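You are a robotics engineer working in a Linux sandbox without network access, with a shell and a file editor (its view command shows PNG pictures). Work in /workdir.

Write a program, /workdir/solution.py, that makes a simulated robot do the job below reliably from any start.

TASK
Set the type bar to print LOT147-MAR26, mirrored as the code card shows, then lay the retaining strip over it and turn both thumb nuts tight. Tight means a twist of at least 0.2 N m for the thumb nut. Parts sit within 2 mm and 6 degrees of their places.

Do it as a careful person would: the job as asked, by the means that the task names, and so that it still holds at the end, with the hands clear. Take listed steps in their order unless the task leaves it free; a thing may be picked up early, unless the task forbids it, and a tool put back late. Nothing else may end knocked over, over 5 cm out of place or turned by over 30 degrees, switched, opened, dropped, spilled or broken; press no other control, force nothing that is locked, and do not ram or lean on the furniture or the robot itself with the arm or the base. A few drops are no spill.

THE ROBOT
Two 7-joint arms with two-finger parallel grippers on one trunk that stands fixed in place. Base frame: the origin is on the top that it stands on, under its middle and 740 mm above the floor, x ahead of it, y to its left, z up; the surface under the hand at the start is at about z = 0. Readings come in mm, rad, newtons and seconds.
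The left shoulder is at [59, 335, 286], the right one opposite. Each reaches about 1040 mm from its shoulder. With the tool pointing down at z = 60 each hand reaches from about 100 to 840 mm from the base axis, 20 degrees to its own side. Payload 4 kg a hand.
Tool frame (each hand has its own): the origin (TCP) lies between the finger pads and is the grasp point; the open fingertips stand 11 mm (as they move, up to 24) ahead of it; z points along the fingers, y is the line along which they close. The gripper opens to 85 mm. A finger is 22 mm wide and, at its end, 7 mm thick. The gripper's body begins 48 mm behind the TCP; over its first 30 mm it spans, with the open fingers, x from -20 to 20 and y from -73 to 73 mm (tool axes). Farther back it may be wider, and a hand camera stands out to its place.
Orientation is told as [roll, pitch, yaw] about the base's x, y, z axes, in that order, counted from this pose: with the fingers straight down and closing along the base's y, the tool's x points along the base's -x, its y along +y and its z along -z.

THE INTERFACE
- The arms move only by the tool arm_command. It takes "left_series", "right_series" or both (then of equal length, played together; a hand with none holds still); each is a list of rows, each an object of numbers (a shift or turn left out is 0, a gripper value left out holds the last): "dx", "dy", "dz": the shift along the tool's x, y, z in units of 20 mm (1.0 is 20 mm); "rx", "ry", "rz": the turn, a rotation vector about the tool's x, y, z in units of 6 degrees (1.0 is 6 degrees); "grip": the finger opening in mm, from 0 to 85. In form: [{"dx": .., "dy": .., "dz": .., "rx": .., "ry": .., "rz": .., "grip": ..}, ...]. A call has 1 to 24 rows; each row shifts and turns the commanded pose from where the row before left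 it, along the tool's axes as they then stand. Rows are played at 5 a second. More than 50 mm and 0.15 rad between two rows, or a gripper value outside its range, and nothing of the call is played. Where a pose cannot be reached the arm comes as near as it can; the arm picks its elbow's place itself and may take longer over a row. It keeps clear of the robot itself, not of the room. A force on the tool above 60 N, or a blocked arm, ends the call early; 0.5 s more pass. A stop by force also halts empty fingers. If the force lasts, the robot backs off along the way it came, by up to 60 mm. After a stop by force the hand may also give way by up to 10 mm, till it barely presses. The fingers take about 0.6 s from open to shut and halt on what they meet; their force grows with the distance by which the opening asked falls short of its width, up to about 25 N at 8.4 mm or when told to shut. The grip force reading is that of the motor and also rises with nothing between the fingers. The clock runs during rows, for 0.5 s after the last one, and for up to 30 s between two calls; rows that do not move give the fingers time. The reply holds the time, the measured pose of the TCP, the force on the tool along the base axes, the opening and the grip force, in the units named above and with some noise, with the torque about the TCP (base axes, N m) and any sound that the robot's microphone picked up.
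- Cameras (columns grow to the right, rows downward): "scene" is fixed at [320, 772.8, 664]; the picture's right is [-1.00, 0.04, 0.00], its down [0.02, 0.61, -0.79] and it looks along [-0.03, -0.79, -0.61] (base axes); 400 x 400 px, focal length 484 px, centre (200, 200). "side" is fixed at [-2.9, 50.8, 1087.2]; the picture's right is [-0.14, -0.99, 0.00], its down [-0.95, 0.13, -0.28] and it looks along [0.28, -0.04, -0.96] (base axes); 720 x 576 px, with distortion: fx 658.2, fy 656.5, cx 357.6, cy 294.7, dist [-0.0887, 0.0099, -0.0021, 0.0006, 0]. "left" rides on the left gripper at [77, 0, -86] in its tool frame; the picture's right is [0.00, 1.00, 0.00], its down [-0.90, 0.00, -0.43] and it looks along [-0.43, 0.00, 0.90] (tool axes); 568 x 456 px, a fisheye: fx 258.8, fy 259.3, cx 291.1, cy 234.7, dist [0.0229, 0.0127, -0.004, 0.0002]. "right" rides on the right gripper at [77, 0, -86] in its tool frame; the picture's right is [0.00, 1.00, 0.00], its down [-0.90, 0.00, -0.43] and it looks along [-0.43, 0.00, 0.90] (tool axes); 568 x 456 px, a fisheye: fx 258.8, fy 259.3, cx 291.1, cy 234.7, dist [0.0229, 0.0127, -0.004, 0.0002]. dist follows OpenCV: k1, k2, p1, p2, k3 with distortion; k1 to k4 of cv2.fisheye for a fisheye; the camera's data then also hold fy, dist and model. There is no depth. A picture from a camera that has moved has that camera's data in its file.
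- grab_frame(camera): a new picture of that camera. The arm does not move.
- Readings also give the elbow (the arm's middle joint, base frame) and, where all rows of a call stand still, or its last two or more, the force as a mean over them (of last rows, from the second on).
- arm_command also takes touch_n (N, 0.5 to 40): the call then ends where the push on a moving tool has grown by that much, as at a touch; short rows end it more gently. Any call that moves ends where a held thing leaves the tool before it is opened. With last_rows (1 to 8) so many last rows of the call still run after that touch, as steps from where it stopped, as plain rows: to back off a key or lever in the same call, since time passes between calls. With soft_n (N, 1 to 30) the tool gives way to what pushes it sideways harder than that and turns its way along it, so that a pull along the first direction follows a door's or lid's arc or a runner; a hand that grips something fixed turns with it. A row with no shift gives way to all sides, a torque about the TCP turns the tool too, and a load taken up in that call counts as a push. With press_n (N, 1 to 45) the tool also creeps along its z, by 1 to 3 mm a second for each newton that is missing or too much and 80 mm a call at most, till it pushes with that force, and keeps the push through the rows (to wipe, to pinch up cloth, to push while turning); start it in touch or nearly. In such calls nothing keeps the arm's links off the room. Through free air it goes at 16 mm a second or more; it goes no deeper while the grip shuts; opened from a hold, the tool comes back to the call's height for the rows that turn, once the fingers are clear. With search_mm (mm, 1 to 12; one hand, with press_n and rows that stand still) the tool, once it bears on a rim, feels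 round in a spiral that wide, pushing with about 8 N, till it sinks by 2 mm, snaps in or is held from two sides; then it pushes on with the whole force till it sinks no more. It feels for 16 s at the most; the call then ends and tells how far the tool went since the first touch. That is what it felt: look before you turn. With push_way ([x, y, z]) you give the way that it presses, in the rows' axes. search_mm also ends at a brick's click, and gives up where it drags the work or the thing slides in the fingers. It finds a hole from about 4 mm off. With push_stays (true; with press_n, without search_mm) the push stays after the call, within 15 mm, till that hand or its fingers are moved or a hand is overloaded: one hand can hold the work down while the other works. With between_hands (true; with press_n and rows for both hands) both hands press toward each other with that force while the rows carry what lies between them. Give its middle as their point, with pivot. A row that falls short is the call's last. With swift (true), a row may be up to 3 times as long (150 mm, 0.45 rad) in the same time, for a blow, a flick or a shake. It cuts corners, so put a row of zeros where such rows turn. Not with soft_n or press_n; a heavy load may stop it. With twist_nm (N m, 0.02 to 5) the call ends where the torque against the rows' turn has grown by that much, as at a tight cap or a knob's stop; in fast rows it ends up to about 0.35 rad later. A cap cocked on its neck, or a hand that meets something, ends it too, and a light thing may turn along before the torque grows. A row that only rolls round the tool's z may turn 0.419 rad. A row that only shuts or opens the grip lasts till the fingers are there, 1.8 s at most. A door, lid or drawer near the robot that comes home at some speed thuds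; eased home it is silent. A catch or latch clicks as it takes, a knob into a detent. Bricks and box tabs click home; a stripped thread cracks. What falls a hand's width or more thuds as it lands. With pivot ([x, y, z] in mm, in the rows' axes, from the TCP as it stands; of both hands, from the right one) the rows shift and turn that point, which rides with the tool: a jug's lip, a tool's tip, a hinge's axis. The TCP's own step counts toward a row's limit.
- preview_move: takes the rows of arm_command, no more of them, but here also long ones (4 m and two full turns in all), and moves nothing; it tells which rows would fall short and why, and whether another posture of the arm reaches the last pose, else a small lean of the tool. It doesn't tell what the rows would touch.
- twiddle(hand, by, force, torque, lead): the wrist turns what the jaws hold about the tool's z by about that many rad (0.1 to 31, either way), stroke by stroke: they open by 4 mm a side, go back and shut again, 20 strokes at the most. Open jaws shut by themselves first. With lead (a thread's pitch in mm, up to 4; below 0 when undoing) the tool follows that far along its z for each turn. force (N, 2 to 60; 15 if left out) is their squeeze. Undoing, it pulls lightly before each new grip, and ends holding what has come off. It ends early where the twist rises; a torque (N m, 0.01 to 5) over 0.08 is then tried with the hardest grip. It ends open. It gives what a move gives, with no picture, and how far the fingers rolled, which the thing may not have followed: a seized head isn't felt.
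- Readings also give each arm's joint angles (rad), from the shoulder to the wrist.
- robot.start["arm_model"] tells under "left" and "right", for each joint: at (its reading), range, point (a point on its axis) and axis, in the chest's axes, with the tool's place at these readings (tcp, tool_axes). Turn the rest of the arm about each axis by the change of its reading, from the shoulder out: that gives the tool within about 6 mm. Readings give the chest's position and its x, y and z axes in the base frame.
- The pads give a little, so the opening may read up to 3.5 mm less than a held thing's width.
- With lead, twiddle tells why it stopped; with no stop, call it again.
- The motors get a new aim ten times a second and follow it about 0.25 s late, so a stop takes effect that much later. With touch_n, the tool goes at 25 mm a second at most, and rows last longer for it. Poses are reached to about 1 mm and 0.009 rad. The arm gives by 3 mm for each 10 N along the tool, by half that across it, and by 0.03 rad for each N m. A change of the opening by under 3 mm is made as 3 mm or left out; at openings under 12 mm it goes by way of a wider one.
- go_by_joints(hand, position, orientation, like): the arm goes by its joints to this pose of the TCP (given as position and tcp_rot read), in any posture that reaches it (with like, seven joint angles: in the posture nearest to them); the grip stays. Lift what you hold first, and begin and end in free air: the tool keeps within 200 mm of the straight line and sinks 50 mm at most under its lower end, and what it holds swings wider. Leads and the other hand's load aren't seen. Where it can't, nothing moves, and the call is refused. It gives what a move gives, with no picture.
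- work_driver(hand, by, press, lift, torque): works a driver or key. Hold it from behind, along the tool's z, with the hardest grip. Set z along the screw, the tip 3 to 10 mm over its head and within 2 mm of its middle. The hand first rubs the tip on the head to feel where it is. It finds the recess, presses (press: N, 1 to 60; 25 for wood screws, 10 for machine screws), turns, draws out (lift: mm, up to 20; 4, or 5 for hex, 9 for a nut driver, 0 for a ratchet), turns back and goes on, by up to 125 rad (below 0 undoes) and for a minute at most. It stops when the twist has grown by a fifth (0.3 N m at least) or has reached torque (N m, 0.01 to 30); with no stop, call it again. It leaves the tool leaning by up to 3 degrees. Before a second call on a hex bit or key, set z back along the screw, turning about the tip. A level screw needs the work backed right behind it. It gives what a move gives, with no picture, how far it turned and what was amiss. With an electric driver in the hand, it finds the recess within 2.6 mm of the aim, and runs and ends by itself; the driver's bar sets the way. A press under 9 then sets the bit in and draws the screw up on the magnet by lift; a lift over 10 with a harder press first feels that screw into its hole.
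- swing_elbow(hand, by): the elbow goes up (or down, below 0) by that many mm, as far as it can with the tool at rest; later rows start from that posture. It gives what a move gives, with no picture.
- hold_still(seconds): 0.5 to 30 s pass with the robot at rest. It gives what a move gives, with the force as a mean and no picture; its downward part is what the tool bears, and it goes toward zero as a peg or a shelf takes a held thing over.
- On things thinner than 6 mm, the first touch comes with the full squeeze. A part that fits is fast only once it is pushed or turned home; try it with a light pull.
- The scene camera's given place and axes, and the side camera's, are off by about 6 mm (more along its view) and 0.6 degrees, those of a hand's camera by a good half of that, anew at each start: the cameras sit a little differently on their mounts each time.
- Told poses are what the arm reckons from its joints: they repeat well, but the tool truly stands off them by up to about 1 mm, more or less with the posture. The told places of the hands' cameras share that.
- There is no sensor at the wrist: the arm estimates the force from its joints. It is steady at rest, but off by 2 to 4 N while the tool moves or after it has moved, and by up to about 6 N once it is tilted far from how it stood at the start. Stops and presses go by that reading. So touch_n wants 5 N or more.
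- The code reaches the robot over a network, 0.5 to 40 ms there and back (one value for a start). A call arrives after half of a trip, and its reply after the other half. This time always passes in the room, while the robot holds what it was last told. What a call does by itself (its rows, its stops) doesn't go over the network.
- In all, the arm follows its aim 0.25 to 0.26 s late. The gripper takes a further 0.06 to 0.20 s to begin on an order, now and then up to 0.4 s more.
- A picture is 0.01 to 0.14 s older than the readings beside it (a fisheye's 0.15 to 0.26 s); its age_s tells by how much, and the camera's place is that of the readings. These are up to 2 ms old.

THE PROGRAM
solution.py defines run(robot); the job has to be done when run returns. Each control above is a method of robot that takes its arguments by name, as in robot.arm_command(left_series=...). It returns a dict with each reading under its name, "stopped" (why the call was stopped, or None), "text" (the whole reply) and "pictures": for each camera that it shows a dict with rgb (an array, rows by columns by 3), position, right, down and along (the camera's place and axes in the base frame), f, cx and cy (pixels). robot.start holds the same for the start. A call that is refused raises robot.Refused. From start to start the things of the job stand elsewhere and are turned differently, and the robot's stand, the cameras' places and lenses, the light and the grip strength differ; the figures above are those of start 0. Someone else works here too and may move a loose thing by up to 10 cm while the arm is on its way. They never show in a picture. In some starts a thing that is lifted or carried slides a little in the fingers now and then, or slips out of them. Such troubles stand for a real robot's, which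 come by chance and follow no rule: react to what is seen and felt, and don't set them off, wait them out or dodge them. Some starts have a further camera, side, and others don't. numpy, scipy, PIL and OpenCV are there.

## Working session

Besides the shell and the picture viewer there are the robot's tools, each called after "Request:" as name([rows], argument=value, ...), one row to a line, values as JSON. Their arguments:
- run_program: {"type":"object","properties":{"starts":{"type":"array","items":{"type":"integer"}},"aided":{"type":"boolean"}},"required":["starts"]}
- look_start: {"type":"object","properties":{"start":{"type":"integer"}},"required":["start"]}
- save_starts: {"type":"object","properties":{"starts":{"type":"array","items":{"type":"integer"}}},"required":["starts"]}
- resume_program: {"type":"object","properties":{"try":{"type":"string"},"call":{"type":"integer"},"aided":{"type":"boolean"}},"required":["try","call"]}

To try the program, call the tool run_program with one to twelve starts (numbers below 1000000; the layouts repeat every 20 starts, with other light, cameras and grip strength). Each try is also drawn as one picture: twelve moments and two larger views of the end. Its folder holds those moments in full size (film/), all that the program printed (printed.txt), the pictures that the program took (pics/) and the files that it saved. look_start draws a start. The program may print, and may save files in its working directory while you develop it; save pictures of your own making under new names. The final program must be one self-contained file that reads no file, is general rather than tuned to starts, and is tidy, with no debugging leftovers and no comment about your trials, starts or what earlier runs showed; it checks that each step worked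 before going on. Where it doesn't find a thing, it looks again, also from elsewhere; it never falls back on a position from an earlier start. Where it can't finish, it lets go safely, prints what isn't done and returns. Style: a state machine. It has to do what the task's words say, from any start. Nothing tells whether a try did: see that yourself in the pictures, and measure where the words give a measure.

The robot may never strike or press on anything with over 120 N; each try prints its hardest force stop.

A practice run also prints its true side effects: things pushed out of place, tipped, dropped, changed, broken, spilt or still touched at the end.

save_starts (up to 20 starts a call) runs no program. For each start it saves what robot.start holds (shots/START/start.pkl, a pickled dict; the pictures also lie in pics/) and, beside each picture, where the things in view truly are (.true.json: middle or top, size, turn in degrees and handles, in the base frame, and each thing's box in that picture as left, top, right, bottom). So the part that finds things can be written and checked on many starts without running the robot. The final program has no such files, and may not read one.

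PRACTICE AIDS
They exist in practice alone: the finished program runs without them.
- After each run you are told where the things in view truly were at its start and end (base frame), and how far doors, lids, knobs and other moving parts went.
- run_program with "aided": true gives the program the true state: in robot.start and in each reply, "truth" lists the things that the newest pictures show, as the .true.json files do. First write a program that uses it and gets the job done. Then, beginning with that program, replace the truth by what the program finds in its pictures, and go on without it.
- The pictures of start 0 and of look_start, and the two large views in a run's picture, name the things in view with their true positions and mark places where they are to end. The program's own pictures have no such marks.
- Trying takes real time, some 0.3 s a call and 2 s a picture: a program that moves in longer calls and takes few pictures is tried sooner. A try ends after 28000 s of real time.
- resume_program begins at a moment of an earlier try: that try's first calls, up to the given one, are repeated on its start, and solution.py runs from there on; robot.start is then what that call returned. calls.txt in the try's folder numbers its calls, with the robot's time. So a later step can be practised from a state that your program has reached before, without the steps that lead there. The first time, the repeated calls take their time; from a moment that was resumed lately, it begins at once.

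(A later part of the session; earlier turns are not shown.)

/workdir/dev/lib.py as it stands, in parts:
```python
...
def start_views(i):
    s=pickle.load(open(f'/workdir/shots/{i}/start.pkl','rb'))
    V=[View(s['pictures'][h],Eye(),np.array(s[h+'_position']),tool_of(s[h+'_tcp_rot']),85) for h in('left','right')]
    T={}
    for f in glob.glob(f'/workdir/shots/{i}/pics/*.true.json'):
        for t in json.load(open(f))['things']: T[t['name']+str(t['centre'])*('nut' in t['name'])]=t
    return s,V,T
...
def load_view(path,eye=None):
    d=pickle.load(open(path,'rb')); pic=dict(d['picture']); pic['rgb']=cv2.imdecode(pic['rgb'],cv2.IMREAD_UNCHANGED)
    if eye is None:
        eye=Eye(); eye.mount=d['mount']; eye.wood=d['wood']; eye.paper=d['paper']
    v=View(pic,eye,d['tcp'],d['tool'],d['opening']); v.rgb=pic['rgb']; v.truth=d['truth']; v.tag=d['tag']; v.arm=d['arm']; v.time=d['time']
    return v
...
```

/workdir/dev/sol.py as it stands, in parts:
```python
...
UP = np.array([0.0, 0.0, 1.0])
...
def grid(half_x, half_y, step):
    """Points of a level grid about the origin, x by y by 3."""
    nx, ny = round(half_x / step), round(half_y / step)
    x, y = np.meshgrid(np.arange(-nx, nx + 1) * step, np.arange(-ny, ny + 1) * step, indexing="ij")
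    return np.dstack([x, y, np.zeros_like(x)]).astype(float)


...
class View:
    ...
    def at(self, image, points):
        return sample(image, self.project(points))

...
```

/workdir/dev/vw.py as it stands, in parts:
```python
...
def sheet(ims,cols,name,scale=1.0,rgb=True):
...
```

```bash
cd /workdir; for s in 60 61; do echo == $s; cut -c1-260 runs/020_start$s/log.txt | grep -v "in hand exp" | head -150; done
```

```text
== 60
grab keys ['stopped', 'text', 'taken', 'truth', 'pictures']
3 v2 t28 c10 l survey: bar [216.1, 1.2, 0.0]@-87.3 strip [392.5, 0.0, 12.0]@-90.0 nuts ['[472.0, -126.0, 0.0]@-87.3', '[298.0, 27.0, 0.0]@-87.3'] specks 17
12 v6 t74 c14 r calibrate: [('left', [-3.45, -1.14, -1.94, 0.28, -0.23, -0.1], '[214.33, 0.19, 0.0]@-90.05'), ('right', [-0.19, 1.82, -5.45, 0.12, 0.04, -0.06], '[215.11, -0.68, 0.0]@-90.10')]
29 v14 t88 c1 l search:slug L TMA-1367 specks 9 lumps []
32 v15 t96 c1 r search:slug L LOTMARF-1234567 specks 2 lumps []
35 v16 t110 c1 l find_part:slug L [296.1, -283.9, 4.0]@273.7 true [([297.0, -284.0, 21.0], -86.0, 0)]
41 v18 t116 c0 l pick_up:slug L [295.9, -280.9, 43.9]@93.7 final True w 18.1
   DROP at [255.1, -185.3, 96.6]@91.8
48 v19 t121 c0 l recover:slug L 
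      sits False target [214.3, -93.3, 22.0]@-90.0 seen None
      sits False target [214.3, -93.3, 22.0]@-90.0 seen None
51 v19 t124 c0 l check_seat:slug L [296.1, -283.9, 4.0]@273.7 true [([264.0, -226.0, 21.0], -82.0, 0)]
55 v21 t139 c8 r survey:slug L bar [215.1, -0.7, 0.0]@-90.1 strip [393.8, -2.5, 12.0]@-90.0 nuts ['[473.5, -124.5, 0.0]@-90.1', '[302.5, 22.5, 0.0]@-90.1'] specks 15
64 v25 t139 c0 r calibrate:slug L [('left', [-3.45, -1.14, -1.94, 0.28, -0.23, -0.1], '[214.33, 0.19, 0.0]@-90.05'), ('right', [-0.19, 1.82, -5.45, 0.12, 0.04, -0.06], '[215.11, -0.68, 0.0]@-90.10')]
64 v25 t153 c1 l search:slug L TMA-1367 specks 7 lumps []
67 v26 t161 c1 r search:slug L LOTMARF-1234567 specks 0 lumps []
70 v27 t175 c2 l find_part:slug L [264.4, -225.3, 4.0]@277.4 true [([264.0, -226.0, 21.0], -82.0, 0)]
76 v29 t181 c0 l pick_up:slug L [264.4, -225.3, 43.8]@7.4 final False w 14.0
      call 82 arm_command l [314.7, -150.8, 39.2] F [0.4, -0.2, 0.5] w 14.0 stopped in row 8 (left hand): TOUCH  
80 v29 t187 c0 l set_down:slug L 
84 v29 t201 c1 r find_part:slug L [314.0, -152.3, -0.0]@269.4 true [([315.0, -151.0, 17.0], -90.0, 0)]
90 v31 t207 c0 r pick_up:slug L [314.0, -149.3, 39.9]@269.4 final True w 18.1
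95 v32 t210 c0 r carry:slug L 
      call 99 arm_command r [214.2, -91.7, 72.7] F [-0.2, -0.7, 1.1] w 18.1 stopped in row 5 (right hand): TOUCH  
      call 100 arm_command r [214.5, -91.9, 61.7] F [0.5, -1.0, 0.4] w 18.1 stopped in row 2 (right hand): it sank and bears again, or is held from two sides; the commanded pose is now the measured one {'the right tool went since the first touch': [0.1, -0.3, 
97 v33 t218 c0 r put_in:slug L 
      sits True target [214.3, -94.3, 22.0]@-90.1 seen [214.4, -95.0, 22.0]@-90.8
102 v33 t219 c0 r check_seat:slug L [214.3, -94.3, 22.0]@-90.1 true [([215.0, -94.0, 39.0], -90.0, 0)]
104 v34 t232 c1 l find_part:slug O [237.8, -284.6, 4.0]@-93.4 true [([239.0, -285.0, 21.0], -93.0, 0)]
110 v36 t238 c0 l pick_up:slug O [238.0, -281.6, 43.9]@86.6 final True w 18.1
   DROP at [226.1, -177.5, 97.0]@88.3
117 v37 t244 c0 l recover:slug O 
      sits False target [214.3, -76.3, 22.0]@-90.0 seen None
      sits False target [214.3, -76.3, 22.0]@-90.0 seen None
120 v37 t246 c0 l check_seat:slug O [237.8, -284.6, 4.0]@-93.4 true [([268.0, -185.0, 7.0], -94.0, 90)]
124 v39 t262 c9 r survey:slug O bar [215.1, -0.7, 0.0]@-90.1 strip [394.0, -2.5, 12.0]@-89.1 nuts ['[473.5, -124.5, 0.0]@-90.1', '[304.0, 22.5, 0.0]@-90.1'] specks 14
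133 v43 t262 c0 r calibrate:slug O [('left', [-3.45, -1.14, -1.94, 0.28, -0.23, -0.1], '[214.33, 0.19, 0.0]@-90.05'), ('right', [-0.19, 1.82, -5.45, 0.12, 0.04, -0.06], '[215.11, -0.68, 0.0]@-90.10')]
133 v43 t276 c1 l search:slug O LTMA-1367 specks 6 lumps []
136 v44 t284 c1 r search:slug O LTMARF-1234567 specks 1 lumps []
139 v45 t287 c1 r search:slug O LTMARF-1234567 specks 0 lumps [[270.0, -183.0]]
      silhouette 1241 0.63 1 [267.3, -187.1, 0.0]@90.0
      silhouette 1271 0.64 1 [267.3, -186.1, 0.0]@85.0
141 v46 t291 c8 r examine:slug O (90.0, 0.0) [267.3, -186.1, 0.0]@85.0 [270.3, -200.1, 110.0]@270.0 q [0.826, 0.232, 0.328, 2.421, -0.157, 0.506, 1.203] true [('letter o slug', [268.0, -185.0, 7.0], -94.0, 90)]
145 v48 t305 c0 r pick_up:fallen slug [267.7, -181.1, 28.2]@265.0t-15 final False w 24.0
      call 152 arm_command r [345.5, -185.2, 28.5] F [-0.5, -0.2, 1.7] w 24.0 stopped in row 8 (right hand): TOUCH  
149 v48 t315 c0 r set_down:fallen slug (90.0, 0.0) [344.8, -180.7, 0.0]@-90.1 [344.8, -185.7, 58.5]@89.9t-15 q [0.878, 0.635, 0.913, 2.37, -1.239, 0.801, -0.546] true []
      call 156 arm_command r [344.8, -203.3, 41.8] F [0.3, 0.0, 0.4] w 30.8   ('q', [-1.196, 1.511, -1.162, 2.262, 0.852, 0.482, 1.159], [205.9, -724.0, 316.9])
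      call 157 arm_command r [344.8, -202.9, 31.9] F [-0.5, 1.1, -1.1] w 30.8 stopped in row 4 (right hand): TOUCH  ('q', [-1.189, 1.525, -1.138, 2.257, 0.869, 0.469, 1.166], [208.0, -722.9, 311.2])
   !! Trouble('the fingers touched something beside the fallen slug')
154 v48 t325 c0 r turn_over:fallen slug (90.0, 0.0) [344.8, -180.7, 0.0]@-90.1 [344.8, -203.6, 31.9]@269.9t56 q [-1.189, 1.525, -1.138, 2.257, 0.869, 0.469, 1.166] true []
      call 158 arm_command r [345.4, -203.2, 31.8] F [-0.1, 0.3, -0.7] w 38.9   ('q', [-1.187, 1.531, -1.145, 2.248, 0.862, 0.485, 1.175], [209.1, -723.0, 307.9])
      call 159 arm_command r [345.2, -202.9, 100.4] F [-0.1, 0.3, -1.2] w 38.9   ('q', [-1.215, 1.415, -1.323, 2.279, 0.721, 0.56, 1.121], [194.8, -722.2, 357.0])
157 v48 t328 c0 r recover:fallen slug 
159 v48 t342 c9 l survey:fallen slug bar [215.1, -0.7, 0.0]@-90.1 strip [393.7, -2.5, 12.0]@-90.0 nuts ['[473.5, -123.0, 0.0]@-90.1', '[304.0, 22.5, 0.0]@-90.1'] specks 15
168 v52 t342 c0 l calibrate:fallen slug [('left', [-3.45, -1.14, -1.94, 0.28, -0.23, -0.1], '[214.33, 0.19, 0.0]@-90.05'), ('right', [-0.19, 1.82, -5.45, 0.12, 0.04, -0.06], '[215.11, -0.68, 0.0]@-90.10')]
168 v52 t353 c1 l search:slug O LTMA-1367 specks 7 lumps []
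170 v53 t361 c1 r search:slug O LTMARF-1234567 specks 2 lumps []
173 v54 t363 c1 r search:slug O LTMARF-1234567 specks 1 lumps [[348.0, -184.0]]
175 v55 t367 c1 r search:slug O LTMARF-1234567 specks 0 lumps [[348.0, -184.0], [545.0, -541.0]]
      silhouette 435 0.23 1 [567.6, -554.4, 0.0]@150.0
      silhouette 459 0.24 1 [571.6, -553.4, 0.0]@355.0
177 v56 t371 c8 r examine:slug O 
      silhouette 1451 0.78 1 [345.4, -180.9, 0.0]@270.0
      silhouette 1453 0.77 1 [345.4, -181.9, 0.0]@270.0
181 v58 t383 c8 r examine:slug O (90.0, 0.0) [345.4, -181.9, 0.0]@270.0 [348.4, -200.9, 110.0]@270.0 q [-0.384, 0.646, -1.14, 2.187, 0.817, 0.836, 0.288] true [('letter o slug', [346.0, -181.0, 7.0], 91.0, 90)]
185 v60 t398 c0 r pick_up:fallen slug [345.4, -181.9, 26.2]@270.0 final False w 24.0
      call 191 arm_command r [344.8, -180.9, 26.2] F [-0.7, 0.3, 0.6] w 24.0 stopped in row 7 (right hand): TOUCH  
189 v60 t406 c0 r set_down:fallen slug (90.0, 0.0) [344.8, -180.7, 0.0]@-180.1 [344.8, -180.7, 56.2]@179.9 q [0.086, 0.565, -0.527, 2.238, 0.623, 0.478, -1.107] true [('letter o slug', [346.0, -181.0, 7.0], 91.0, 90)]
193 v60 t423 c0 l turn_over:fallen slug (0.0,) [344.8, -180.7, 0.0]@-180.1 [321.9, -180.6, 72.3]@179.9t56 q [1.768, 1.014, 0.347, 1.625, 1.005, 0.848, -2.396] true [('letter o slug', [346.0, -181.0, 7.0], 91.0, 90)]
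      call 201 arm_command l [362.5, -181.3, 41.0] F [0.9, 1.2, -1.3] w 18.1 stopped in row 8 (left hand): TOUCH  ('q', [0.702, 1.323, -0.466, 0.628, -0.01, 1.607, -0.911], [375.0, 71.9, 392.1])
      call 202 arm_command l [362.4, -181.2, 40.8] F [0.8, 1.0, -2.2] w 28.1   ('q', [0.702, 1.323, -0.466, 0.628, -0.01, 1.607, -0.911], [375.0, 71.9, 392.1])
199 v60 t431 c0 l set_down:fallen slug (0.0,) [344.8, -180.7, 0.0]@-180.1 [362.1, -180.7, 71.0]@179.9t-34 q [0.702, 1.281, -0.469, 0.625, -0.021, 1.649, -0.929] true [('letter o slug', [346.0, -181.0, 7.0], 91.0, 90)]
203 v60 t448 c8 r survey:fallen slug bar [215.1, -0.7, 0.0]@-90.1 strip [393.8, -2.5, 12.0]@-90.0 nuts ['[473.5, -124.5, 0.0]@-90.1', '[302.5, 22.5, 0.0]@-90.1'] specks 14
212 v64 t448 c0 r calibrate:fallen slug [('left', [-3.45, -1.14, -1.94, 0.28, -0.23, -0.1], '[214.33, 0.19, 0.0]@-90.05'), ('right', [-0.19, 1.82, -5.45, 0.12, 0.04, -0.06], '[215.11, -0.68, 0.0]@-90.10')]
212 v64 t462 c1 l search:slug O LTMA-1367 specks 6 lumps []
215 v65 t470 c1 r search:slug O LOTMARF-1234567 specks 0 lumps []
218 v66 t477 c1 r find_part:slug O [345.8, -181.8, 0.0]@-179.7 true [([346.0, -181.0, 17.0], 180.0, 0)]
222 v68 t484 c0 r pick_up:slug O [348.8, -181.8, 39.9]@180.3 final True w 18.1
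227 v69 t488 c0 r carry:slug O 
      call 231 arm_command r [215.2, -72.5, 61.9] F [-0.5, -0.1, 0.2] w 18.1 stopped in row 10 (right hand): TOUCH  
229 v70 t495 c0 r put_in:slug O 
      sits True target [214.9, -76.9, 22.0]@-90.1 seen [214.9, -77.5, 22.0]@-90.5
233 v70 t496 c0 r check_seat:slug O [214.9, -76.9, 22.0]@-90.1 true [([215.0, -77.0, 39.0], -91.0, 0)]
235 v71 t507 c2 l find_part:slug T [298.7, 251.3, 4.0]@83.1 true [([299.0, 251.0, 21.0], 84.0, 0)]
240 v73 t513 c0 l pick_up:slug T [298.3, 248.3, 43.9]@263.1 final True w 18.1
   DROP at [278.3, 175.6, 92.3]@221.9
247 v74 t519 c0 l recover:slug T 
      sits False target [214.3, -59.3, 22.0]@-90.0 seen None
      sits False target [214.3, -59.3, 22.0]@-90.0 seen None
250 v74 t524 c0 l check_seat:slug T [298.7, 251.3, 4.0]@83.1 true [([232.0, 187.0, 7.0], 171.0, 90)]
254 v76 t539 c8 r survey:slug T bar [215.1, -0.7, 0.0]@-90.1 strip [393.8, -1.2, 12.0]@-90.0 nuts ['[472.0, -123.0, 0.0]@-90.1', '[304.0, 24.0, 0.0]@-90.1'] specks 15
263 v80 t539 c0 r calibrate:slug T [('left', [-3.45, -1.14, -1.94, 0.28, -0.23, -0.1], '[214.33, 0.19, 0.0]@-90.05'), ('right', [-0.19, 1.82, -5.45, 0.12, 0.04, -0.06], '[215.11, -0.68, 0.0]@-90.10')]
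263 v80 t553 c1 l search:slug T LOMA-1367 specks 8 lumps []
266 v81 t560 c1 r search:slug T LOMARF-1234567 specks 3 lumps []
269 v82 t564 c1 r search:slug T LOMARF-1234567 specks 2 lumps [[473.0, -554.0]]
271 v83 t566 c1 r search:slug T LOMARF-1234567 specks 1 lumps [[473.0, -554.0], [490.0, -457.0]]
273 v84 t574 c1 l search:slug T LOMARF-1234567 specks 0 lumps [[473.0, -554.0], [490.0, -457.0], [239.0, 187.0]]
      silhouette 1229 0.67 2 [232.0, 186.6, 0.0]@165.0
      silhouette 1261 0.62 1 [232.0, 186.6, 0.0]@170.0
276 v85 t578 c7 l examine:slug T (90.0, 0.0) [232.0, 186.6, 0.0]@170.0 [299.0, 303.6, 110.0]@90.0 q [-0.716, 0.414, -1.038, 2.405, 0.642, 0.618, 0.742] true [('letter t slug', [232.0, 187.0, 7.0], 171.0, 90)]
      call 282 arm_command l [231.8, 181.9, 30.3] F [0.7, 0.1, -0.1] w 47.2 stopped in row 4 (left hand): TOUCH  
280 v87 t593 c0 l pick_up:fallen slug [231.1, 181.9, 27.4]@80.0t-15 final False w 32.1
      call 287 arm_command l [320.3, 89.9, 32.7] F [1.4, 0.4, -0.8] w 32.1 stopped in row 4 (left hand): TOUCH  
285 v87 t601 c0 l set_down:fallen slug (90.0, 0.0) [315.3, 89.4, 0.0]@-90.1 [320.1, 89.4, 62.7]@179.9t-15 q [0.29, 0.691, -0.473, 1.929, 0.182, 0.796, -0.834] true []
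      call 293 arm_command r [314.3, 67.1, 24.5] F [0.5, -1.0, -1.7] w 31.3   ('q', [-0.113, 1.318, -0.84, 2.318, 0.326, -0.534, 1.178], [463.0, -383.9, 395.1])
      call 294 arm_command r [314.3, 67.1, 24.5] F [0.5, -1.0, -1.7] w 18.1   ('q', [-0.113, 1.318, -0.84, 2.318, 0.326, -0.534, 1.178], [463.1, -383.9, 396.1])
289 v87 t615 c0 r turn_over:fallen slug (0.0,) [315.3, 89.4, 0.0]@-90.1 [315.2, 66.5, 72.3]@269.9t56 q [-0.14, 1.183, -0.918, 2.351, 0.276, -0.471, 1.11] true []
      call 297 arm_command r [315.0, 107.5, 38.5] F [0.0, -0.1, 1.6] w 18.1 stopped in row 8 (right hand): TOUCH  ('q', [1.23, 1.173, 0.155, 0.913, 0.096, 1.606, 0.419], [194.9, 34.1, 448.0])
295 v87 t624 c0 r set_down:fallen slug (0.0,) [315.3, 89.4, 0.0]@-90.1 [315.3, 106.6, 68.5]@269.9t-34 q [1.229, 1.129, 0.154, 0.909, 0.103, 1.651, 0.426] true []
299 v87 t640 c9 l survey:fallen slug bar [215.1, -0.7, 0.0]@-90.1 strip [395.0, -2.5, 12.0]@-90.0 nuts ['[473.5, -124.5, 0.0]@-90.1', '[304.0, 22.5, 0.0]@-90.1'] specks 13
308 v91 t640 c0 l calibrate:fallen slug [('left', [-3.45, -1.14, -1.94, 0.28, -0.23, -0.1], '[214.33, 0.19, 0.0]@-90.05'), ('right', [-0.19, 1.82, -5.45, 0.12, 0.04, -0.06], '[215.11, -0.68, 0.0]@-90.10')]
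308 v91 t650 c1 l search:slug T LOMA-1367 specks 6 lumps []
310 v92 t657 c1 r search:slug T LOMARF-1234567 specks 1 lumps []
313 v93 t665 c2 l search:slug T LOTMARF-1234567 specks 0 lumps []
316 v94 t675 c2 l find_part:slug T [314.0, 90.9, 0.0]@91.0 true [([314.0, 91.0, 17.0], 90.0, 0)]
320 v96 t681 c0 l pick_up:slug T [314.1, 87.9, 39.9]@271.0 final True w 18.1
325 v97 t688 c0 l carry:slug T 
      call 330 arm_command l [213.7, -55.8, 72.8] F [0.9, 1.7, 0.9] w 18.1 stopped in row 6 (left hand): TOUCH  
      call 331 arm_command l [214.6, -55.5, 62.0] F [0.8, 0.1, 1.8] w 18.1 stopped in row 2 (left hand): it sank and bears again, or is held from two sides; the commanded pose is now the measured one {'the left tool went since the first touch': [0.5, 0.6, -10.
328 v98 t696 c0 l put_in:slug T 
      sits True target [214.1, -58.9, 22.0]@-90.0 seen [214.2, -58.9, 22.0]@-89.9
333 v98 t697 c0 l check_seat:slug T [214.1, -58.9, 22.0]@-90.0 true [([215.0, -59.0, 39.0], -90.0, 0)]
      strip [393.9, -0.3, 11.8]@-90.1 [ 0.5 -0.3] 0.91
      strip [394.2, -0.0, 11.7]@-90.0 [ 1.1 -0.3] 0.94
335 v99 t702 c1 l find_part:retaining strip [394.2, -0.0, 12.0]@-90.0 true [([395.0, 0.0, 16.0], -90.0, 0)]
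      strip [393.4, 0.5, 12.2]@-90.0 [ 0.3 -0.1] 1.00
339 v101 t710 c0 l pick_up:retaining strip [394.2, -0.0, 36.6]@90.0 final True w 42.1
      strip [214.7, -0.1, 66.5]@-90.0 [0.2 0.2] 0.96
344 v102 t712 c0 l carry:retaining strip 
      call 348 arm_command l [215.2, -0.1, 59.1] F [0.8, 0.2, 0.1] w 42.1 stopped in row 15 (left hand): TOUCH  
346 v103 t719 c0 l put_in:retaining strip 
      strip [214.5, -0.1, 34.0]@-90.1 [0.  0.1] 0.92
      strip [214.5, -0.1, 34.0]@-90.1 [0.  0.1] 0.92
      sits True target [214.3, 0.2, 34.0]@-90.0 seen [214.5, -0.1, 34.0]@-90.1
350 v103 t720 c0 l check_seat:retaining strip [214.3, 0.2, 34.0]@-90.0 true [([215.0, 0.0, 38.0], -90.0, 0)]
      unevenness 0.015
      unevenness 0.012
352 v104 t733 c1 r find_part:right thumb nut [472.6, -123.2, 0.0]@-90.1 true [([304.0, 24.0, 6.0], 51.0, 0), ([473.0, -123.0, 6.0], -83.0, 0)]
357 v106 t744 c1 r pick_up:right thumb nut [472.6, -123.2, 26.6]@329.9 final True w 25.7
   DROP at [366.0, -123.6, 82.0]@319.6
365 v107 t750 c0 r recover:right thumb nut 
      sits False target [214.9, -124.2, 48.0]@-475.1 seen None
      sits False target [214.9, -124.2, 48.0]@-475.1 seen None
368 v107 t753 c0 r check_seat:right thumb nut [472.6, -123.2, 0.0]@-90.1 true [([304.0, 24.0, 6.0], 51.0, 0), ([414.0, -123.0, 6.0], -97.0, 0)]
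372 v109 t767 c7 l survey:right thumb nut bar [215.1, -0.7, 0.0]@-90.1 strip [214.3, 0.2, 34.0]@-90.0 nuts ['[413.5, -123.0, 0.0]@-90.1', '[304.0, 22.5, 0.0]@-90.1'] specks 14
381 v113 t767 c0 l calibrate:right thumb nut [('left', [-3.45, -1.14, -1.94, 0.28, -0.23, -0.1], '[214.33, 0.19, 0.0]@-90.05'), ('right', [-0.19, 1.82, -5.45, 0.12, 0.04, -0.06], '[215.11, -0.68, 0.0]@-90.10')]
      unevenness 0.011
      unevenness 0.007
381 v113 t780 c1 l find_part:right thumb nut [413.9, -123.4, 0.0]@-90.1 true [([304.0, 24.0, 6.0], 51.0, 0), ([414.0, -123.0, 6.0], -97.0, 0)]
< truncated line 151 >
== 61
grab keys ['stopped', 'text', 'taken', 'truth', 'pictures']
3 v2 t28 c9 l survey: bar [266.2, -101.2, 0.0]@-90.0 strip [446.2, -101.3, 12.0]@-90.0 nuts ['[487.0, -279.0, 0.0]@-90.0', '[377.5, -78.0, 0.0]@-90.0'] specks 15
12 v6 t74 c14 r calibrate: [('left', [-2.27, 0.16, -1.71, -0.15, 0.3, 0.05], '[265.12, -100.02, 0.0]@-90.09'), ('right', [-1.59, -2.49, 6.16, 0.52, 0.38, -0.33], '[265.49, -99.32, 0.0]@-89.85')]
30 v14 t89 c1 l search:slug L TMA-1367 specks 7 lumps []
33 v15 t97 c1 r search:slug L LOTMARF-1234567 specks 0 lumps []
36 v16 t106 c2 r find_part:slug L [305.4, -383.5, 4.0]@305.4 true [([305.0, -383.0, 21.0], -54.0, 0)]
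40 v18 t112 c0 r pick_up:slug L [303.7, -381.1, 43.9]@125.4 final True w 17.9
   DROP at [283.0, -276.5, 97.4]@106.2
47 v19 t118 c0 r recover:slug L 
      sits False target [265.7, -192.8, 22.0]@-89.8 seen None
      sits False target [265.7, -192.8, 22.0]@-89.8 seen None
50 v19 t120 c0 r check_seat:slug L [305.4, -383.5, 4.0]@305.4 true [([290.0, -316.0, 27.0], -71.0, 0)]
54 v21 t138 c8 l survey:slug L bar [265.5, -99.3, 0.0]@-89.8 strip [445.0, -101.2, 12.0]@-90.0 nuts ['[485.5, -276.0, 0.0]@-89.8', '[379.0, -78.0, 0.0]@-89.8'] specks 15
63 v25 t138 c0 l calibrate:slug L [('left', [-2.27, 0.16, -1.71, -0.15, 0.3, 0.05], '[265.12, -100.02, 0.0]@-90.09'), ('right', [-1.59, -2.49, 6.16, 0.52, 0.38, -0.33], '[265.49, -99.32, 0.0]@-89.85')]
63 v25 t148 c1 l search:slug L TMA-1367 specks 7 lumps []
65 v26 t156 c1 r search:slug L OTMARF-1234567 specks 1 lumps []
68 v27 t159 c1 r search:slug L LOTMARF-1234567 specks 0 lumps []
70 v28 t172 c1 l find_part:slug L [290.2, -316.3, 9.9]@289.6 true [([290.0, -316.0, 27.0], -71.0, 0)]
76 v30 t177 c0 l pick_up:slug L [289.2, -313.5, 49.8]@109.6 final True w 17.9
81 v31 t180 c0 l carry:slug L 
83 v32 t187 c0 l put_in:slug L 
      sits True target [265.3, -193.4, 22.0]@-90.1 seen [265.0, -193.5, 22.0]@-90.2
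87 v32 t188 c0 l check_seat:slug L [265.3, -193.4, 22.0]@-90.1 true [([265.0, -193.0, 39.0], -90.0, 0)]
89 v33 t201 c2 r find_part:slug O [256.9, -415.7, 4.0]@-61.2 true [([256.0, -415.0, 21.0], -61.0, 0)]
95 v35 t209 c0 r pick_up:slug O [260.6, -413.7, 45.8]@208.8t-15 final False w 14.1
      call 101 arm_command r [340.5, -279.9, 40.9] F [1.6, -0.7, 3.7] w 14.1 stopped in row 8 (right hand): TOUCH  
99 v35 t216 c0 r set_down:slug O 
103 v35 t222 c1 r find_part:slug O [336.7, -279.8, 0.0]@-89.8 true [([336.0, -280.0, 17.0], -90.0, 0)]
107 v37 t229 c0 r pick_up:slug O [336.7, -276.8, 39.9]@270.2 final True w 17.9
   DROP at [279.9, -193.2, 102.3]@270.2
114 v38 t235 c0 r recover:slug O 
      sits False target [265.7, -175.8, 22.0]@-89.8 seen None
      sits False target [265.7, -175.8, 22.0]@-89.8 seen None
117 v38 t237 c0 r check_seat:slug O [336.7, -279.8, 0.0]@-89.8 true [([380.0, -170.0, 7.0], 70.0, 90)]
121 v40 t252 c8 l survey:slug O bar [265.5, -99.3, 0.0]@-89.8 strip [445.2, -100.0, 12.0]@-89.4 nuts ['[485.5, -276.0, 0.0]@-89.8', '[377.5, -78.0, 0.0]@-89.8'] specks 14
130 v44 t252 c0 l calibrate:slug O [('left', [-2.27, 0.16, -1.71, -0.15, 0.3, 0.05], '[265.12, -100.02, 0.0]@-90.09'), ('right', [-1.59, -2.49, 6.16, 0.52, 0.38, -0.33], '[265.49, -99.32, 0.0]@-89.85')]
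130 v44 t262 c1 l search:slug O LTMA-1367 specks 6 lumps []
132 v45 t270 c1 r search:slug O LTMARF-1234567 specks 1 lumps []
135 v46 t273 c2 r search:slug O LTMARF-1234567 specks 0 lumps [[380.0, -162.0]]
      silhouette 1607 0.86 1 [380.8, -169.1, 0.0]@255.0
      silhouette 1676 0.88 1 [380.8, -169.1, 0.0]@250.0
137 v47 t278 c9 r examine:slug O (90.0, 0.0) [380.8, -169.1, 0.0]@250.0 [379.8, -179.1, 110.0]@270.0 q [0.927, 0.456, 0.653, 2.115, -0.428, 0.7, 1.583] true [('letter o slug', [380.0, -170.0, 7.0], 70.0, 90)]
141 v49 t293 c0 r pick_up:fallen slug [380.8, -169.1, 26.2]@250.0 final False w 23.9
      call 147 arm_command r [365.9, -158.8, 29.3] F [1.6, -1.0, 1.7] w 23.9 stopped in row 5 (right hand): TOUCH  
145 v49 t299 c0 r set_down:fallen slug (90.0, 0.0) [365.7, -159.4, 0.0]@-89.8 [365.7, -159.4, 59.3]@270.2 q [0.888, 0.562, 0.525, 2.175, -0.559, 0.534, 1.634] true [('letter o slug', [380.0, -170.0, 7.0], 70.0, 90)]
      call 150 arm_command r [365.4, -182.0, 41.8] F [-2.9, -0.4, 0.8] w 30.8   ('q', [-0.66, 1.028, -0.426, 2.232, -1.051, 0.623, 3.002], [340.0, -555.0, 506.1])
      call 151 arm_command r [366.3, -182.4, 24.3] F [-3.2, 0.7, 2.0] w 30.8   ('q', [-0.735, 1.119, -0.524, 2.213, -0.962, 0.513, 2.944], [335.8, -586.9, 471.8])
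      call 152 arm_command r [366.3, -182.5, 24.3] F [-3.0, 0.6, 2.0] w 17.9   ('q', [-0.735, 1.119, -0.524, 2.213, -0.962, 0.513, 2.944], [335.8, -586.9, 471.8])
149 v49 t306 c0 r turn_over:fallen slug (0.0,) [365.7, -159.4, 0.0]@-89.8 [365.7, -182.3, 72.3]@270.2t56 q [-0.791, 1.0, -0.618, 2.244, -0.85, 0.541, 2.745] true [('letter o slug', [380.0, -170.0, 7.0], 70.0, 90)]
      call 155 arm_command r [366.0, -141.9, 39.1] F [1.7, 0.1, 4.4] w 17.9 stopped in row 8 (right hand): TOUCH  
153 v49 t315 c0 r set_down:fallen slug (0.0,) [365.7, -159.4, 0.0]@-89.8 [365.6, -142.1, 69.1]@270.2t-34 q [1.127, 0.805, 0.405, 1.775, 0.145, 1.038, 0.698] true [('letter o slug', [380.0, -170.0, 7.0], 70.0, 90)]
157 v49 t330 c8 l survey:fallen slug bar [265.5, -99.3, 0.0]@-89.8 strip [445.0, -100.0, 12.0]@-90.0 nuts ['[485.5, -276.0, 0.0]@-89.8', '[379.0, -78.0, 0.0]@-89.8'] specks 14
166 v53 t330 c0 l calibrate:fallen slug [('left', [-2.27, 0.16, -1.71, -0.15, 0.3, 0.05], '[265.12, -100.02, 0.0]@-90.09'), ('right', [-1.59, -2.49, 6.16, 0.52, 0.38, -0.33], '[265.49, -99.32, 0.0]@-89.85')]
166 v53 t340 c1 l search:slug O LTMA-1367 specks 6 lumps []
168 v54 t348 c1 r search:slug O LTMARF-1234567 specks 1 lumps []
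171 v55 t352 c2 r search:slug O LOTMARF-1234567 specks 0 lumps []
173 v56 t358 c2 r find_part:slug O [366.5, -159.7, 0.0]@-88.9 true [([366.0, -160.0, 17.0], -89.0, 0)]
177 v58 t364 c0 r pick_up:slug O [366.4, -156.7, 39.9]@271.1 final True w 17.9
182 v59 t367 c0 r carry:slug O 
      call 186 arm_command r [266.1, -173.3, 62.0] F [-1.6, 1.1, 2.4] w 17.9 stopped in row 10 (right hand): TOUCH  
184 v60 t373 c0 r put_in:slug O 
      sits True target [265.8, -176.0, 22.0]@-89.8 seen [265.9, -176.0, 22.0]@-89.3
188 v60 t374 c0 r check_seat:slug O [265.8, -176.0, 22.0]@-89.8 true [([265.0, -177.0, 39.0], -90.0, 0)]
190 v61 t384 c2 l find_part:slug T [315.8, 184.6, 4.0]@74.4 true [([316.0, 184.0, 21.0], 75.0, 0)]
195 v63 t390 c0 l pick_up:slug T [315.0, 181.7, 43.9]@254.4 final True w 17.9
   DROP at [302.6, 97.0, 92.4]@213.3
202 v64 t397 c0 l recover:slug T 
      sits False target [265.0, -159.5, 22.0]@-90.1 seen None
      sits False target [265.0, -159.5, 22.0]@-90.1 seen None
205 v64 t402 c0 l check_seat:slug T [315.8, 184.6, 4.0]@74.4 true [([271.0, 87.0, 11.0], 149.0, 99)]
209 v66 t417 c9 r survey:slug T bar [265.5, -99.3, 0.0]@-89.8 strip [445.0, -100.0, 12.0]@-90.0 nuts ['[485.5, -276.0, 0.0]@-89.8', '[377.5, -78.0, 0.0]@-89.8'] specks 13
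218 v70 t417 c0 r calibrate:slug T [('left', [-2.27, 0.16, -1.71, -0.15, 0.3, 0.05], '[265.12, -100.02, 0.0]@-90.09'), ('right', [-1.59, -2.49, 6.16, 0.52, 0.38, -0.33], '[265.49, -99.32, 0.0]@-89.85')]
218 v70 t433 c1 l search:slug T LOMA-1367 specks 6 lumps []
221 v71 t440 c1 r search:slug T LOMARF-1234567 specks 1 lumps []
224 v72 t448 c1 l search:slug T LOMARF-1234567 specks 0 lumps [[274.0, 89.0]]
      silhouette 1180 0.77 2 [271.4, 87.8, 0.0]@240.0
      silhouette 1172 0.77 2 [271.4, 87.8, 0.0]@240.0
227 v73 t451 c7 l examine:slug T (97.76516601842533, 0.0) [271.4, 87.8, 0.0]@240.0 [274.4, 205.8, 110.0]@90.0 q [0.777, 0.232, 0.3, 2.421, -0.136, 0.501, 1.208] true [('letter t slug', [271.0, 87.0, 11.0], 149.0, 99)]
231 v75 t466 c0 l pick_up:fallen slug [271.4, 87.8, 26.3]@60.0 final False w 14.1
      call 237 arm_command l [365.5, -160.0, 25.8] F [-1.2, 0.5, 1.7] w 14.1 stopped in row 8 (left hand): TOUCH  
235 v75 t474 c0 l set_down:fallen slug (97.76516601842533, 0.0) [365.7, -159.4, 0.0]@-89.8 [365.7, -159.4, 55.8]@90.2 q [1.152, 0.888, 0.267, 1.337, -0.253, 0.948, 0.738] true []
      call 242 arm_command r [366.1, -178.9, 52.0] F [-0.7, 1.9, 1.7] w 27.4   ('q', [-0.565, 0.962, -0.311, 2.246, -1.134, 0.724, 3.056], [346.8, -518.9, 527.8])
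      call 243 arm_command r [366.1, -178.8, 23.4] F [0.5, 1.3, 0.8] w 27.4   ('q', [-0.651, 1.082, -0.424, 2.224, -1.089, 0.588, 3.06], [350.9, -559.0, 486.2])
      call 244 arm_command r [366.1, -178.8, 23.4] F [0.6, 1.3, 0.9] w 14.1   ('q', [-0.651, 1.082, -0.422, 2.224, -1.091, 0.588, 3.06], [350.9, -559.0, 486.2])
239 v75 t490 c0 r turn_over:fallen slug (0.0,) [365.7, -159.4, 0.0]@-89.8 [365.7, -178.0, 72.2]@270.2t56 q [-0.719, 0.965, -0.534, 2.253, -0.963, 0.592, 2.848] true []
      call 247 arm_command r [366.3, -144.3, 32.8] F [1.0, 0.1, 5.5] w 14.1 stopped in row 8 (right hand): TOUCH  
245 v75 t498 c0 r set_down:fallen slug (0.0,) [365.7, -159.4, 0.0]@-89.8 [365.6, -144.0, 62.8]@270.2t-42 q [1.204, 0.916, 0.48, 1.693, 0.126, 1.143, 0.702] true []
249 v75 t513 c8 l survey:fallen slug bar [265.5, -99.3, 0.0]@-89.8 strip [445.0, -100.0, 12.0]@-90.0 nuts ['[485.5, -276.0, 0.0]@-89.8', '[379.0, -78.0, 0.0]@-89.8'] specks 13
258 v79 t513 c0 l calibrate:fallen slug [('left', [-2.27, 0.16, -1.71, -0.15, 0.3, 0.05], '[265.12, -100.02, 0.0]@-90.09'), ('right', [-1.59, -2.49, 6.16, 0.52, 0.38, -0.33], '[265.49, -99.32, 0.0]@-89.85')]
258 v79 t523 c1 l search:slug T LOMA-1367 specks 6 lumps []
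260 v80 t531 c1 r search:slug T LOMARF-1234567 specks 1 lumps []
263 v81 t534 c2 r search:slug T LOTMARF-1234567 specks 0 lumps []
265 v82 t542 c2 r find_part:slug T [366.4, -158.9, 0.0]@181.4 true [([366.0, -159.0, 17.0], -180.0, 0)]
269 v84 t548 c0 r pick_up:slug T [369.4, -158.8, 39.9]@181.4 final True w 17.9
274 v85 t552 c0 r carry:slug T 
      call 278 arm_command r [266.2, -156.0, 73.2] F [1.7, -1.9, 3.4] w 17.9 stopped in row 5 (right hand): TOUCH  
      call 279 arm_command r [266.0, -156.0, 62.3] F [-0.5, -2.5, 3.8] w 17.9 stopped in row 2 (right hand): it sank and bears again, or is held from two sides; the commanded pose is now the measured one {'the right tool went since the first touch': [-0.1, 0.3
276 v86 t561 c0 r put_in:slug T 
      sits True target [265.7, -158.8, 22.0]@-89.8 seen [265.8, -158.9, 22.0]@-89.9
281 v86 t562 c0 r check_seat:slug T [265.7, -158.8, 22.0]@-89.8 true [([265.0, -159.0, 39.0], -90.0, 0)]
      strip [446.0, -98.6, 12.2]@-89.8 [ 0.1 -0.3] 1.00
      strip [445.8, -98.9, 12.6]@-89.8 [ 0.2 -0. ] 0.96
283 v87 t567 c1 r find_part:retaining strip [445.8, -98.9, 12.0]@-89.8 true [([445.0, -100.0, 16.0], -90.0, 0)]
      strip [446.2, -99.8, 11.9]@-89.7 [0.1 0.1] 0.81
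287 v89 t574 c0 r pick_up:retaining strip [445.8, -98.9, 36.6]@270.2 final True w 42.2
      strip [265.8, -99.1, 66.3]@-89.7 [0.1 0.1] 0.81
292 v90 t576 c0 r carry:retaining strip 
      call 296 arm_command r [265.5, -98.3, 58.8] F [2.1, 1.3, 0.6] w 42.2 stopped in row 15 (right hand): TOUCH  
294 v91 t583 c0 r put_in:retaining strip 
      strip [265.9, -98.9, 34.1]@-90.0 [ 0.  -0.1] 0.80
      strip [265.9, -98.9, 34.1]@-90.0 [ 0.  -0.1] 0.80
      sits True target [265.5, -99.3, 34.0]@-89.8 seen [265.9, -98.9, 34.1]@-90.0
298 v91 t584 c0 r check_seat:retaining strip [265.5, -99.3, 34.0]@-89.8 true [([265.0, -100.0, 38.0], -90.0, 0)]
      unevenness 0.015
      unevenness 0.013
300 v92 t590 c2 r find_part:right thumb nut [484.9, -276.8, 0.0]@-89.8 true [([484.0, -277.0, 6.0], 149.0, 0), ([378.0, -79.0, 6.0], -16.0, 0)]
304 v94 t598 c1 r pick_up:right thumb nut [484.9, -271.5, 28.6]@270.2t-15 final False w 25.5
      call 310 arm_command r [455.5, -243.4, 28.5] F [0.9, -0.7, 4.6] w 25.5 stopped in row 8 (right hand): TOUCH  
308 v94 t605 c0 r set_down:right thumb nut 
312 v94 t616 c1 l find_part:right thumb nut [454.4, -249.2, 0.0]@-89.8 true [([374.0, -228.0, 6.0], 112.0, 0), ([378.0, -79.0, 6.0], -16.0, 0)]
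317 v96 t619 c0 l find_part:right thumb nut [461.9, -189.2, 0.0]@-89.8 true [([374.0, -228.0, 6.0], 112.0, 0), ([378.0, -79.0, 6.0], -16.0, 0)]
   !! Trouble('no hand can take the right thumb nut')
319 v97 t619 c0 l find_part:right thumb nut [461.9, -189.2, 0.0]@-89.8 true [([374.0, -228.0, 6.0], 112.0, 0), ([378.0, -79.0, 6.0], -16.0, 0)]
319 v97 t621 c0 l recover:right thumb nut 
321 v97 t637 c7 r survey:right thumb nut bar [265.5, -99.3, 0.0]@-89.8 strip [265.5, -99.3, 34.0]@-89.8 nuts ['[374.5, -228.0, 0.0]@-89.8', '[379.0, -78.0, 0.0]@-89.8'] specks 12
330 v101 t637 c0 r calibrate:right thumb nut [('left', [-2.27, 0.16, -1.71, -0.15, 0.3, 0.05], '[265.12, -100.02, 0.0]@-90.09'), ('right', [-1.59, -2.49, 6.16, 0.52, 0.38, -0.33], '[265.49, -99.32, 0.0]@-89.85')]
      unevenness 0.006
      unevenness 0.006
330 v101 t654 c1 l find_part:right thumb nut [374.1, -228.0, 0.0]@-89.8 true [([374.0, -228.0, 6.0], 112.0, 0), ([378.0, -79.0, 6.0], -16.0, 0)]
335 v103 t662 c1 l pick_up:right thumb nut [374.1, -228.0, 26.6]@120.2 final True w 25.5
   DROP at [273.3, -223.9, 92.4]@124.5
342 v104 t669 c0 l recover:right thumb nut 
      sits False target [264.9, -223.5, 48.0]@-85.1 seen None
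      sits False target [264.9, -223.5, 48.0]@-85.1 seen None
345 v104 t671 c1 l check_seat:right thumb nut [374.1, -228.0, 0.0]@-89.8 true [([336.0, -218.0, 6.0], 105.0, 0), ([378.0, -79.0, 6.0], -16.0, 0)]
349 v106 t688 c7 r survey:right thumb nut bar [265.5, -99.3, 0.0]@-89.8 strip [265.5, -99.3, 34.0]@-89.8 nuts ['[337.0, -217.5, 0.0]@-89.8', '[377.5, -78.0, 0.0]@-89.8'] specks 12
358 v110 t688 c0 r calibrate:right thumb nut [('left', [-2.27, 0.16, -1.71, -0.15, 0.3, 0.05], '[265.12, -100.02, 0.0]@-90.09'), ('right', [-1.59, -2.49, 6.16, 0.52, 0.38, -0.33], '[265.49, -99.32, 0.0]@-89.85')]
      unevenness 0.011
      unevenness 0.007
358 v110 t706 c1 l find_part:right thumb nut [336.4, -217.9, 0.0]@-89.8 true [([336.0, -218.0, 6.0], 105.0, 0), ([378.0, -79.0, 6.0], -16.0, 0)]
364 v112 t713 c0 l pick_up:right thumb nut [336.4, -217.9, 26.6]@150.2 final True w 25.8
   DROP at [272.1, -223.0, 92.3]@127.4
371 v113 t719 c0 l recover:right thumb nut 
      sits False target [264.9, -223.5, 48.0]@-115.1 seen None
      call 377 arm_command l [247.8, -235.6, 140.7] F [-0.8, 0.3, -0.9] w 32.7  {'left hand out of reach, approached as far as the arm can': 'row 1 (row 1: the arm would meet the other arm; short by 4.0 mm and 0.0 rad)'} 
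   !! Trouble('the left hand could not reach its aim')
374 v113 t721 c0 l check_seat:right thumb nut [336.4, -217.9, 0.0]@-89.8 true [([307.0, -220.0, 11.0], 90.0, 42), ([378.0, -79.0, 6.0], -16.0, 0)]
377 v114 t723 c0 l recover:right thumb nut 
      sits False target [264.9, -223.5, 48.0]@-115.1 seen None
      call 382 arm_command l [247.3, -235.5, 140.5] F [0.9, -0.6, 0.2] w 32.7  {'left hand out of reach, approached as far as the arm can': 'row 1 (row 1: the arm would meet the other arm; short by 4.0 mm and 0.0 rad)'} 
```

```bash
cd /workdir; ls dev; cat dev/t34.py; cat dev/t30.py; cat dev/vw.py
```

```text
ba.py
base.py
base2.py
cal1.py
d0.npy
e1.py
e2.py
ed.py
edge.py
ex1.py
ex2.py
ex3.py
ex4.py
ex5.py
ex6.py
ex7.py
ex8.py
ex9.py
exd.py
exn.py
geo.py
hook.py
lib.py
nutviews.pkl
sol.py
t1.py
t10.py
t11.py
t12.py
t13.py
t14.py
t15.py
t2.py
t20.py
t21.py
t22.py
t23.py
t24.py
t25.py
t3.py
t30.py
t31.py
t32.py
t33.py
t34.py
t4.py
t5.py
t6.py
t7.py
t8.py
t9.py
tfall.py
tplan.py
vw.py
x004.npy
from lib import *
ims=[]
for run,first in [('020_start60',2),('020_start60',48),('020_start62',2),('020_start62',86),('020_start61',2),('020_start63',2)]:
    V=[load_view(f'/workdir/runs/{run}/view_{i:03d}.pkl') for i in range(first,first+4)]
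    print([v.tag for v in V])
    table = grid(*TABLE_HALF, CELL) + TABLE_MIDDLE
    col,seen=mosaic(V,table,'colour'); im=np.uint8(np.clip(np.exp(col)-6,0,255))*seen[...,None]
    sc=Scene([types.SimpleNamespace(shoulder=np.array([59,s*335,286.])) for s in (1,-1)]); sc.survey(V)
    im=np.ascontiguousarray(im)
    for j,x in enumerate(sc.card_x): im[min(im.shape[0]-1,int((x-table[0,0,0])/CELL)),j]=(255,0,0)
    for s in sc.specks: cv2.circle(im,(int((s[1]-table[0,0,1])/CELL),int((s[0]-table[0,0,0])/CELL)),5,(0,255,0),1)
    ims.append(im[::-1,::-1])
sheet(ims,3,'a.png')
from lib import *
import time
V={i:load_view(f'/workdir/runs/015_start44/view_{i:03d}.pkl') for i in (35,42,50,57,64,72)}
for i,v in V.items(): print(i,v.arm,np.round(v.place),[(t['centre'],t['yaw'],t.get('tilt')) for t in v.truth if 'letter t' in t['name']])
c=np.array([t['centre'] for t in V[35].truth if 'letter t' in t['name']][0],float)
for pair in [(35,50),(35,57),(42,64),(35,)]:
    t0=time.time(); vs=[V[i] for i in pair]
    f=Fallen.slug_in(vs,c+[8,-9,0],[0,4])
    print(pair,f and (f.posture.leans,f.posture.spin,f.place),time.time()-t0)
ims=[]
for i in (35,50,57):
    v=V[i]; im=cv2.resize(v.rgb,None,fx=4,fy=4,interpolation=cv2.INTER_CUBIC)
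    for s in f.posture.solids:
        cv2.polylines(im,[cv2.convexHull(np.int32((v.project(f.place.point(s))+.5)*4))],True,(255,0,0),1)
    u=np.int32(v.project(c)*4); ims.append(im[u[1]-150:u[1]+150,u[0]-150:u[0]+150])
sheet(ims,3,'a.png')
import pickle,cv2,numpy as np,sys
def load(run,i): return pickle.load(open(f'/workdir/runs/{run}/snap_{i:03d}.pkl','rb'))
def sheet(ims,cols,name,scale=1.0,rgb=True):
    ims=[cv2.resize(i,None,fx=scale,fy=scale,interpolation=cv2.INTER_CUBIC) if scale!=1 else i for i in ims]
    ims=[np.dstack([i]*3) if i.ndim==2 else i for i in ims]
    h=max(i.shape[0] for i in ims); w=max(i.shape[1] for i in ims)
    rows=(len(ims)+cols-1)//cols
    out=np.zeros((rows*(h+2),cols*(w+2),3),np.uint8)
    for k,i in enumerate(ims):
        r,c=divmod(k,cols); out[r*(h+2):r*(h+2)+i.shape[0],c*(w+2):c*(w+2)+i.shape[1]]=np.clip(i,0,255)
    cv2.imwrite('/workdir/v/'+name,out[...,::-1] if rgb else out)
```

```bash
cd /workdir/dev; cat > t35.py <<'E'
from lib import *
for i in range(20):
    try: s,V,T=start_views(i)
    except Exception as e: print(i,e); continue
    out=[]
    for k,t in T.items():
        n=t['name']
        if 'slug' in n or 'nut' in n: continue
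        out.append(f"{n[:9]}{[int(c) for c in t.get('centre',t.get('top'))]}"+(f"{[int(c) for c in t['size']]}" if i==0 else ''))
    print(i,' '.join(sorted(out)).replace(', ',','))
E
python t35.py; python t34.py >/dev/null
```

```text
0 code card[605,205,133][420,193,265] retaining[395,0,16][282,42,8]
1 code card[616,99,133] retaining[445,-100,16]
2 code card[614,154,133] retaining[445,-50,16]
3 retaining[395,-50,16]
4 retaining[445,-50,16] type leaf[632,-290,133]
5 code card[612,123,133] retaining[395,-100,16]
6 retaining[445,0,16]
7 code card[618,254,133] retaining[395,50,16]
8 code card[671,76,133] retaining[445,-100,16]
9 retaining[445,-50,16]
10 code card[620,153,133] retaining[445,-50,16]
11 code card[640,162,133] retaining[445,-50,16]
12 retaining[445,-50,16] type leaf[633,-310,133]
13 retaining[445,-50,16] type leaf[624,-332,133]
14 retaining[395,-50,16] type leaf[628,-294,133]
15 code card[621,174,133] retaining[395,-50,16]
16 retaining[345,0,16] type leaf[529,-253,133]
17 code card[654,161,133] retaining[445,-50,16]
18 code card[634,264,133] retaining[445,50,16]
19 retaining[395,-50,16] type leaf[595,-313,133]
```

View /workdir/v/a.png

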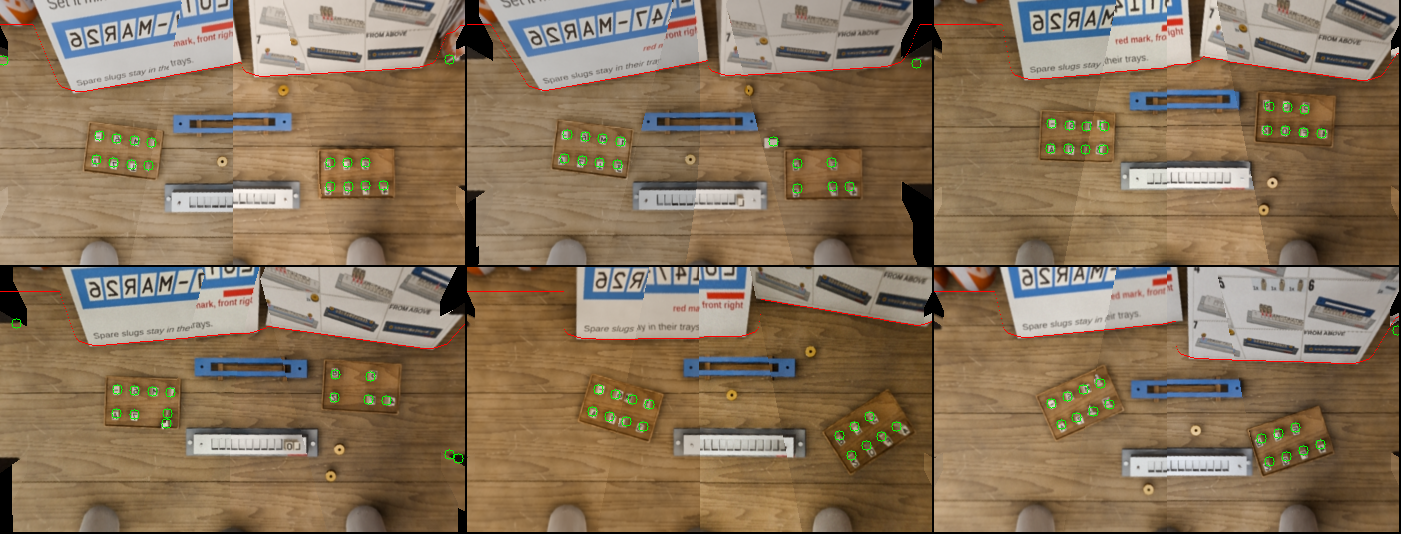

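```bash
cd /workdir/dev; cat > t36.py <<'E'
from lib import *
PAIRS=[('020_start60',46,'letter o'),('020_start60',58,'letter o'),('020_start60',85,'letter t'),('020_start61',47,'letter o'),('020_start61',73,'letter t'),('020_start62',28,'letter l'),('020_start62',100,'letter t'),('020_start63',28,'letter l')]
def cases():
    for run,i,name in PAIRS:
        V=[load_view(f'/workdir/runs/{run}/view_{k:03d}.pkl') for k in (i,i+1)]
        ts=[t for v in V for t in v.truth if 'slug' in t['name'] and t.get('tilt',0)>20]
        yield run,i,V,ts[0]
if __name__=='__main__':
    ims=[]
    for run,i,V,t in cases():
        print(run,i,V[0].tag,t['name'],t['centre'],t['yaw'],t['tilt'])
        c=np.array(t['centre'],float)
        for v in V:
            f=grid(40,40,0.4)+c*[1,1,0]+8*UP
            ims.append(v.at(v.rgb,f)[::-1,::-1])
            ims.append(cv2.applyColorMap(np.uint8(np.clip((v.at(v.tone,f)+1)*85,0,255)),cv2.COLORMAP_JET)[::-1,::-1,::-1])
    sheet(ims,8,'a.png')
E
python t36.py
```

```text
020_start60 46 examine:slug O letter o slug [268.0, -185.0, 7.0] -94.0 90
020_start60 58 examine:slug O letter o slug [346.0, -181.0, 7.0] 91.0 90
020_start60 85 examine:slug T letter t slug [232.0, 187.0, 7.0] 171.0 90
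020_start61 47 examine:slug O letter o slug [380.0, -170.0, 7.0] 70.0 90
020_start61 73 examine:slug T letter t slug [271.0, 87.0, 11.0] 149.0 99
020_start62 28 examine:slug L letter l slug [369.0, -210.0, 7.0] 2.0 90
020_start62 100 examine:slug T letter t slug [310.0, 167.0, 15.0] 6.0 99
020_start63 28 examine:slug L letter l slug [278.0, -236.0, 11.0] 142.0 90
```

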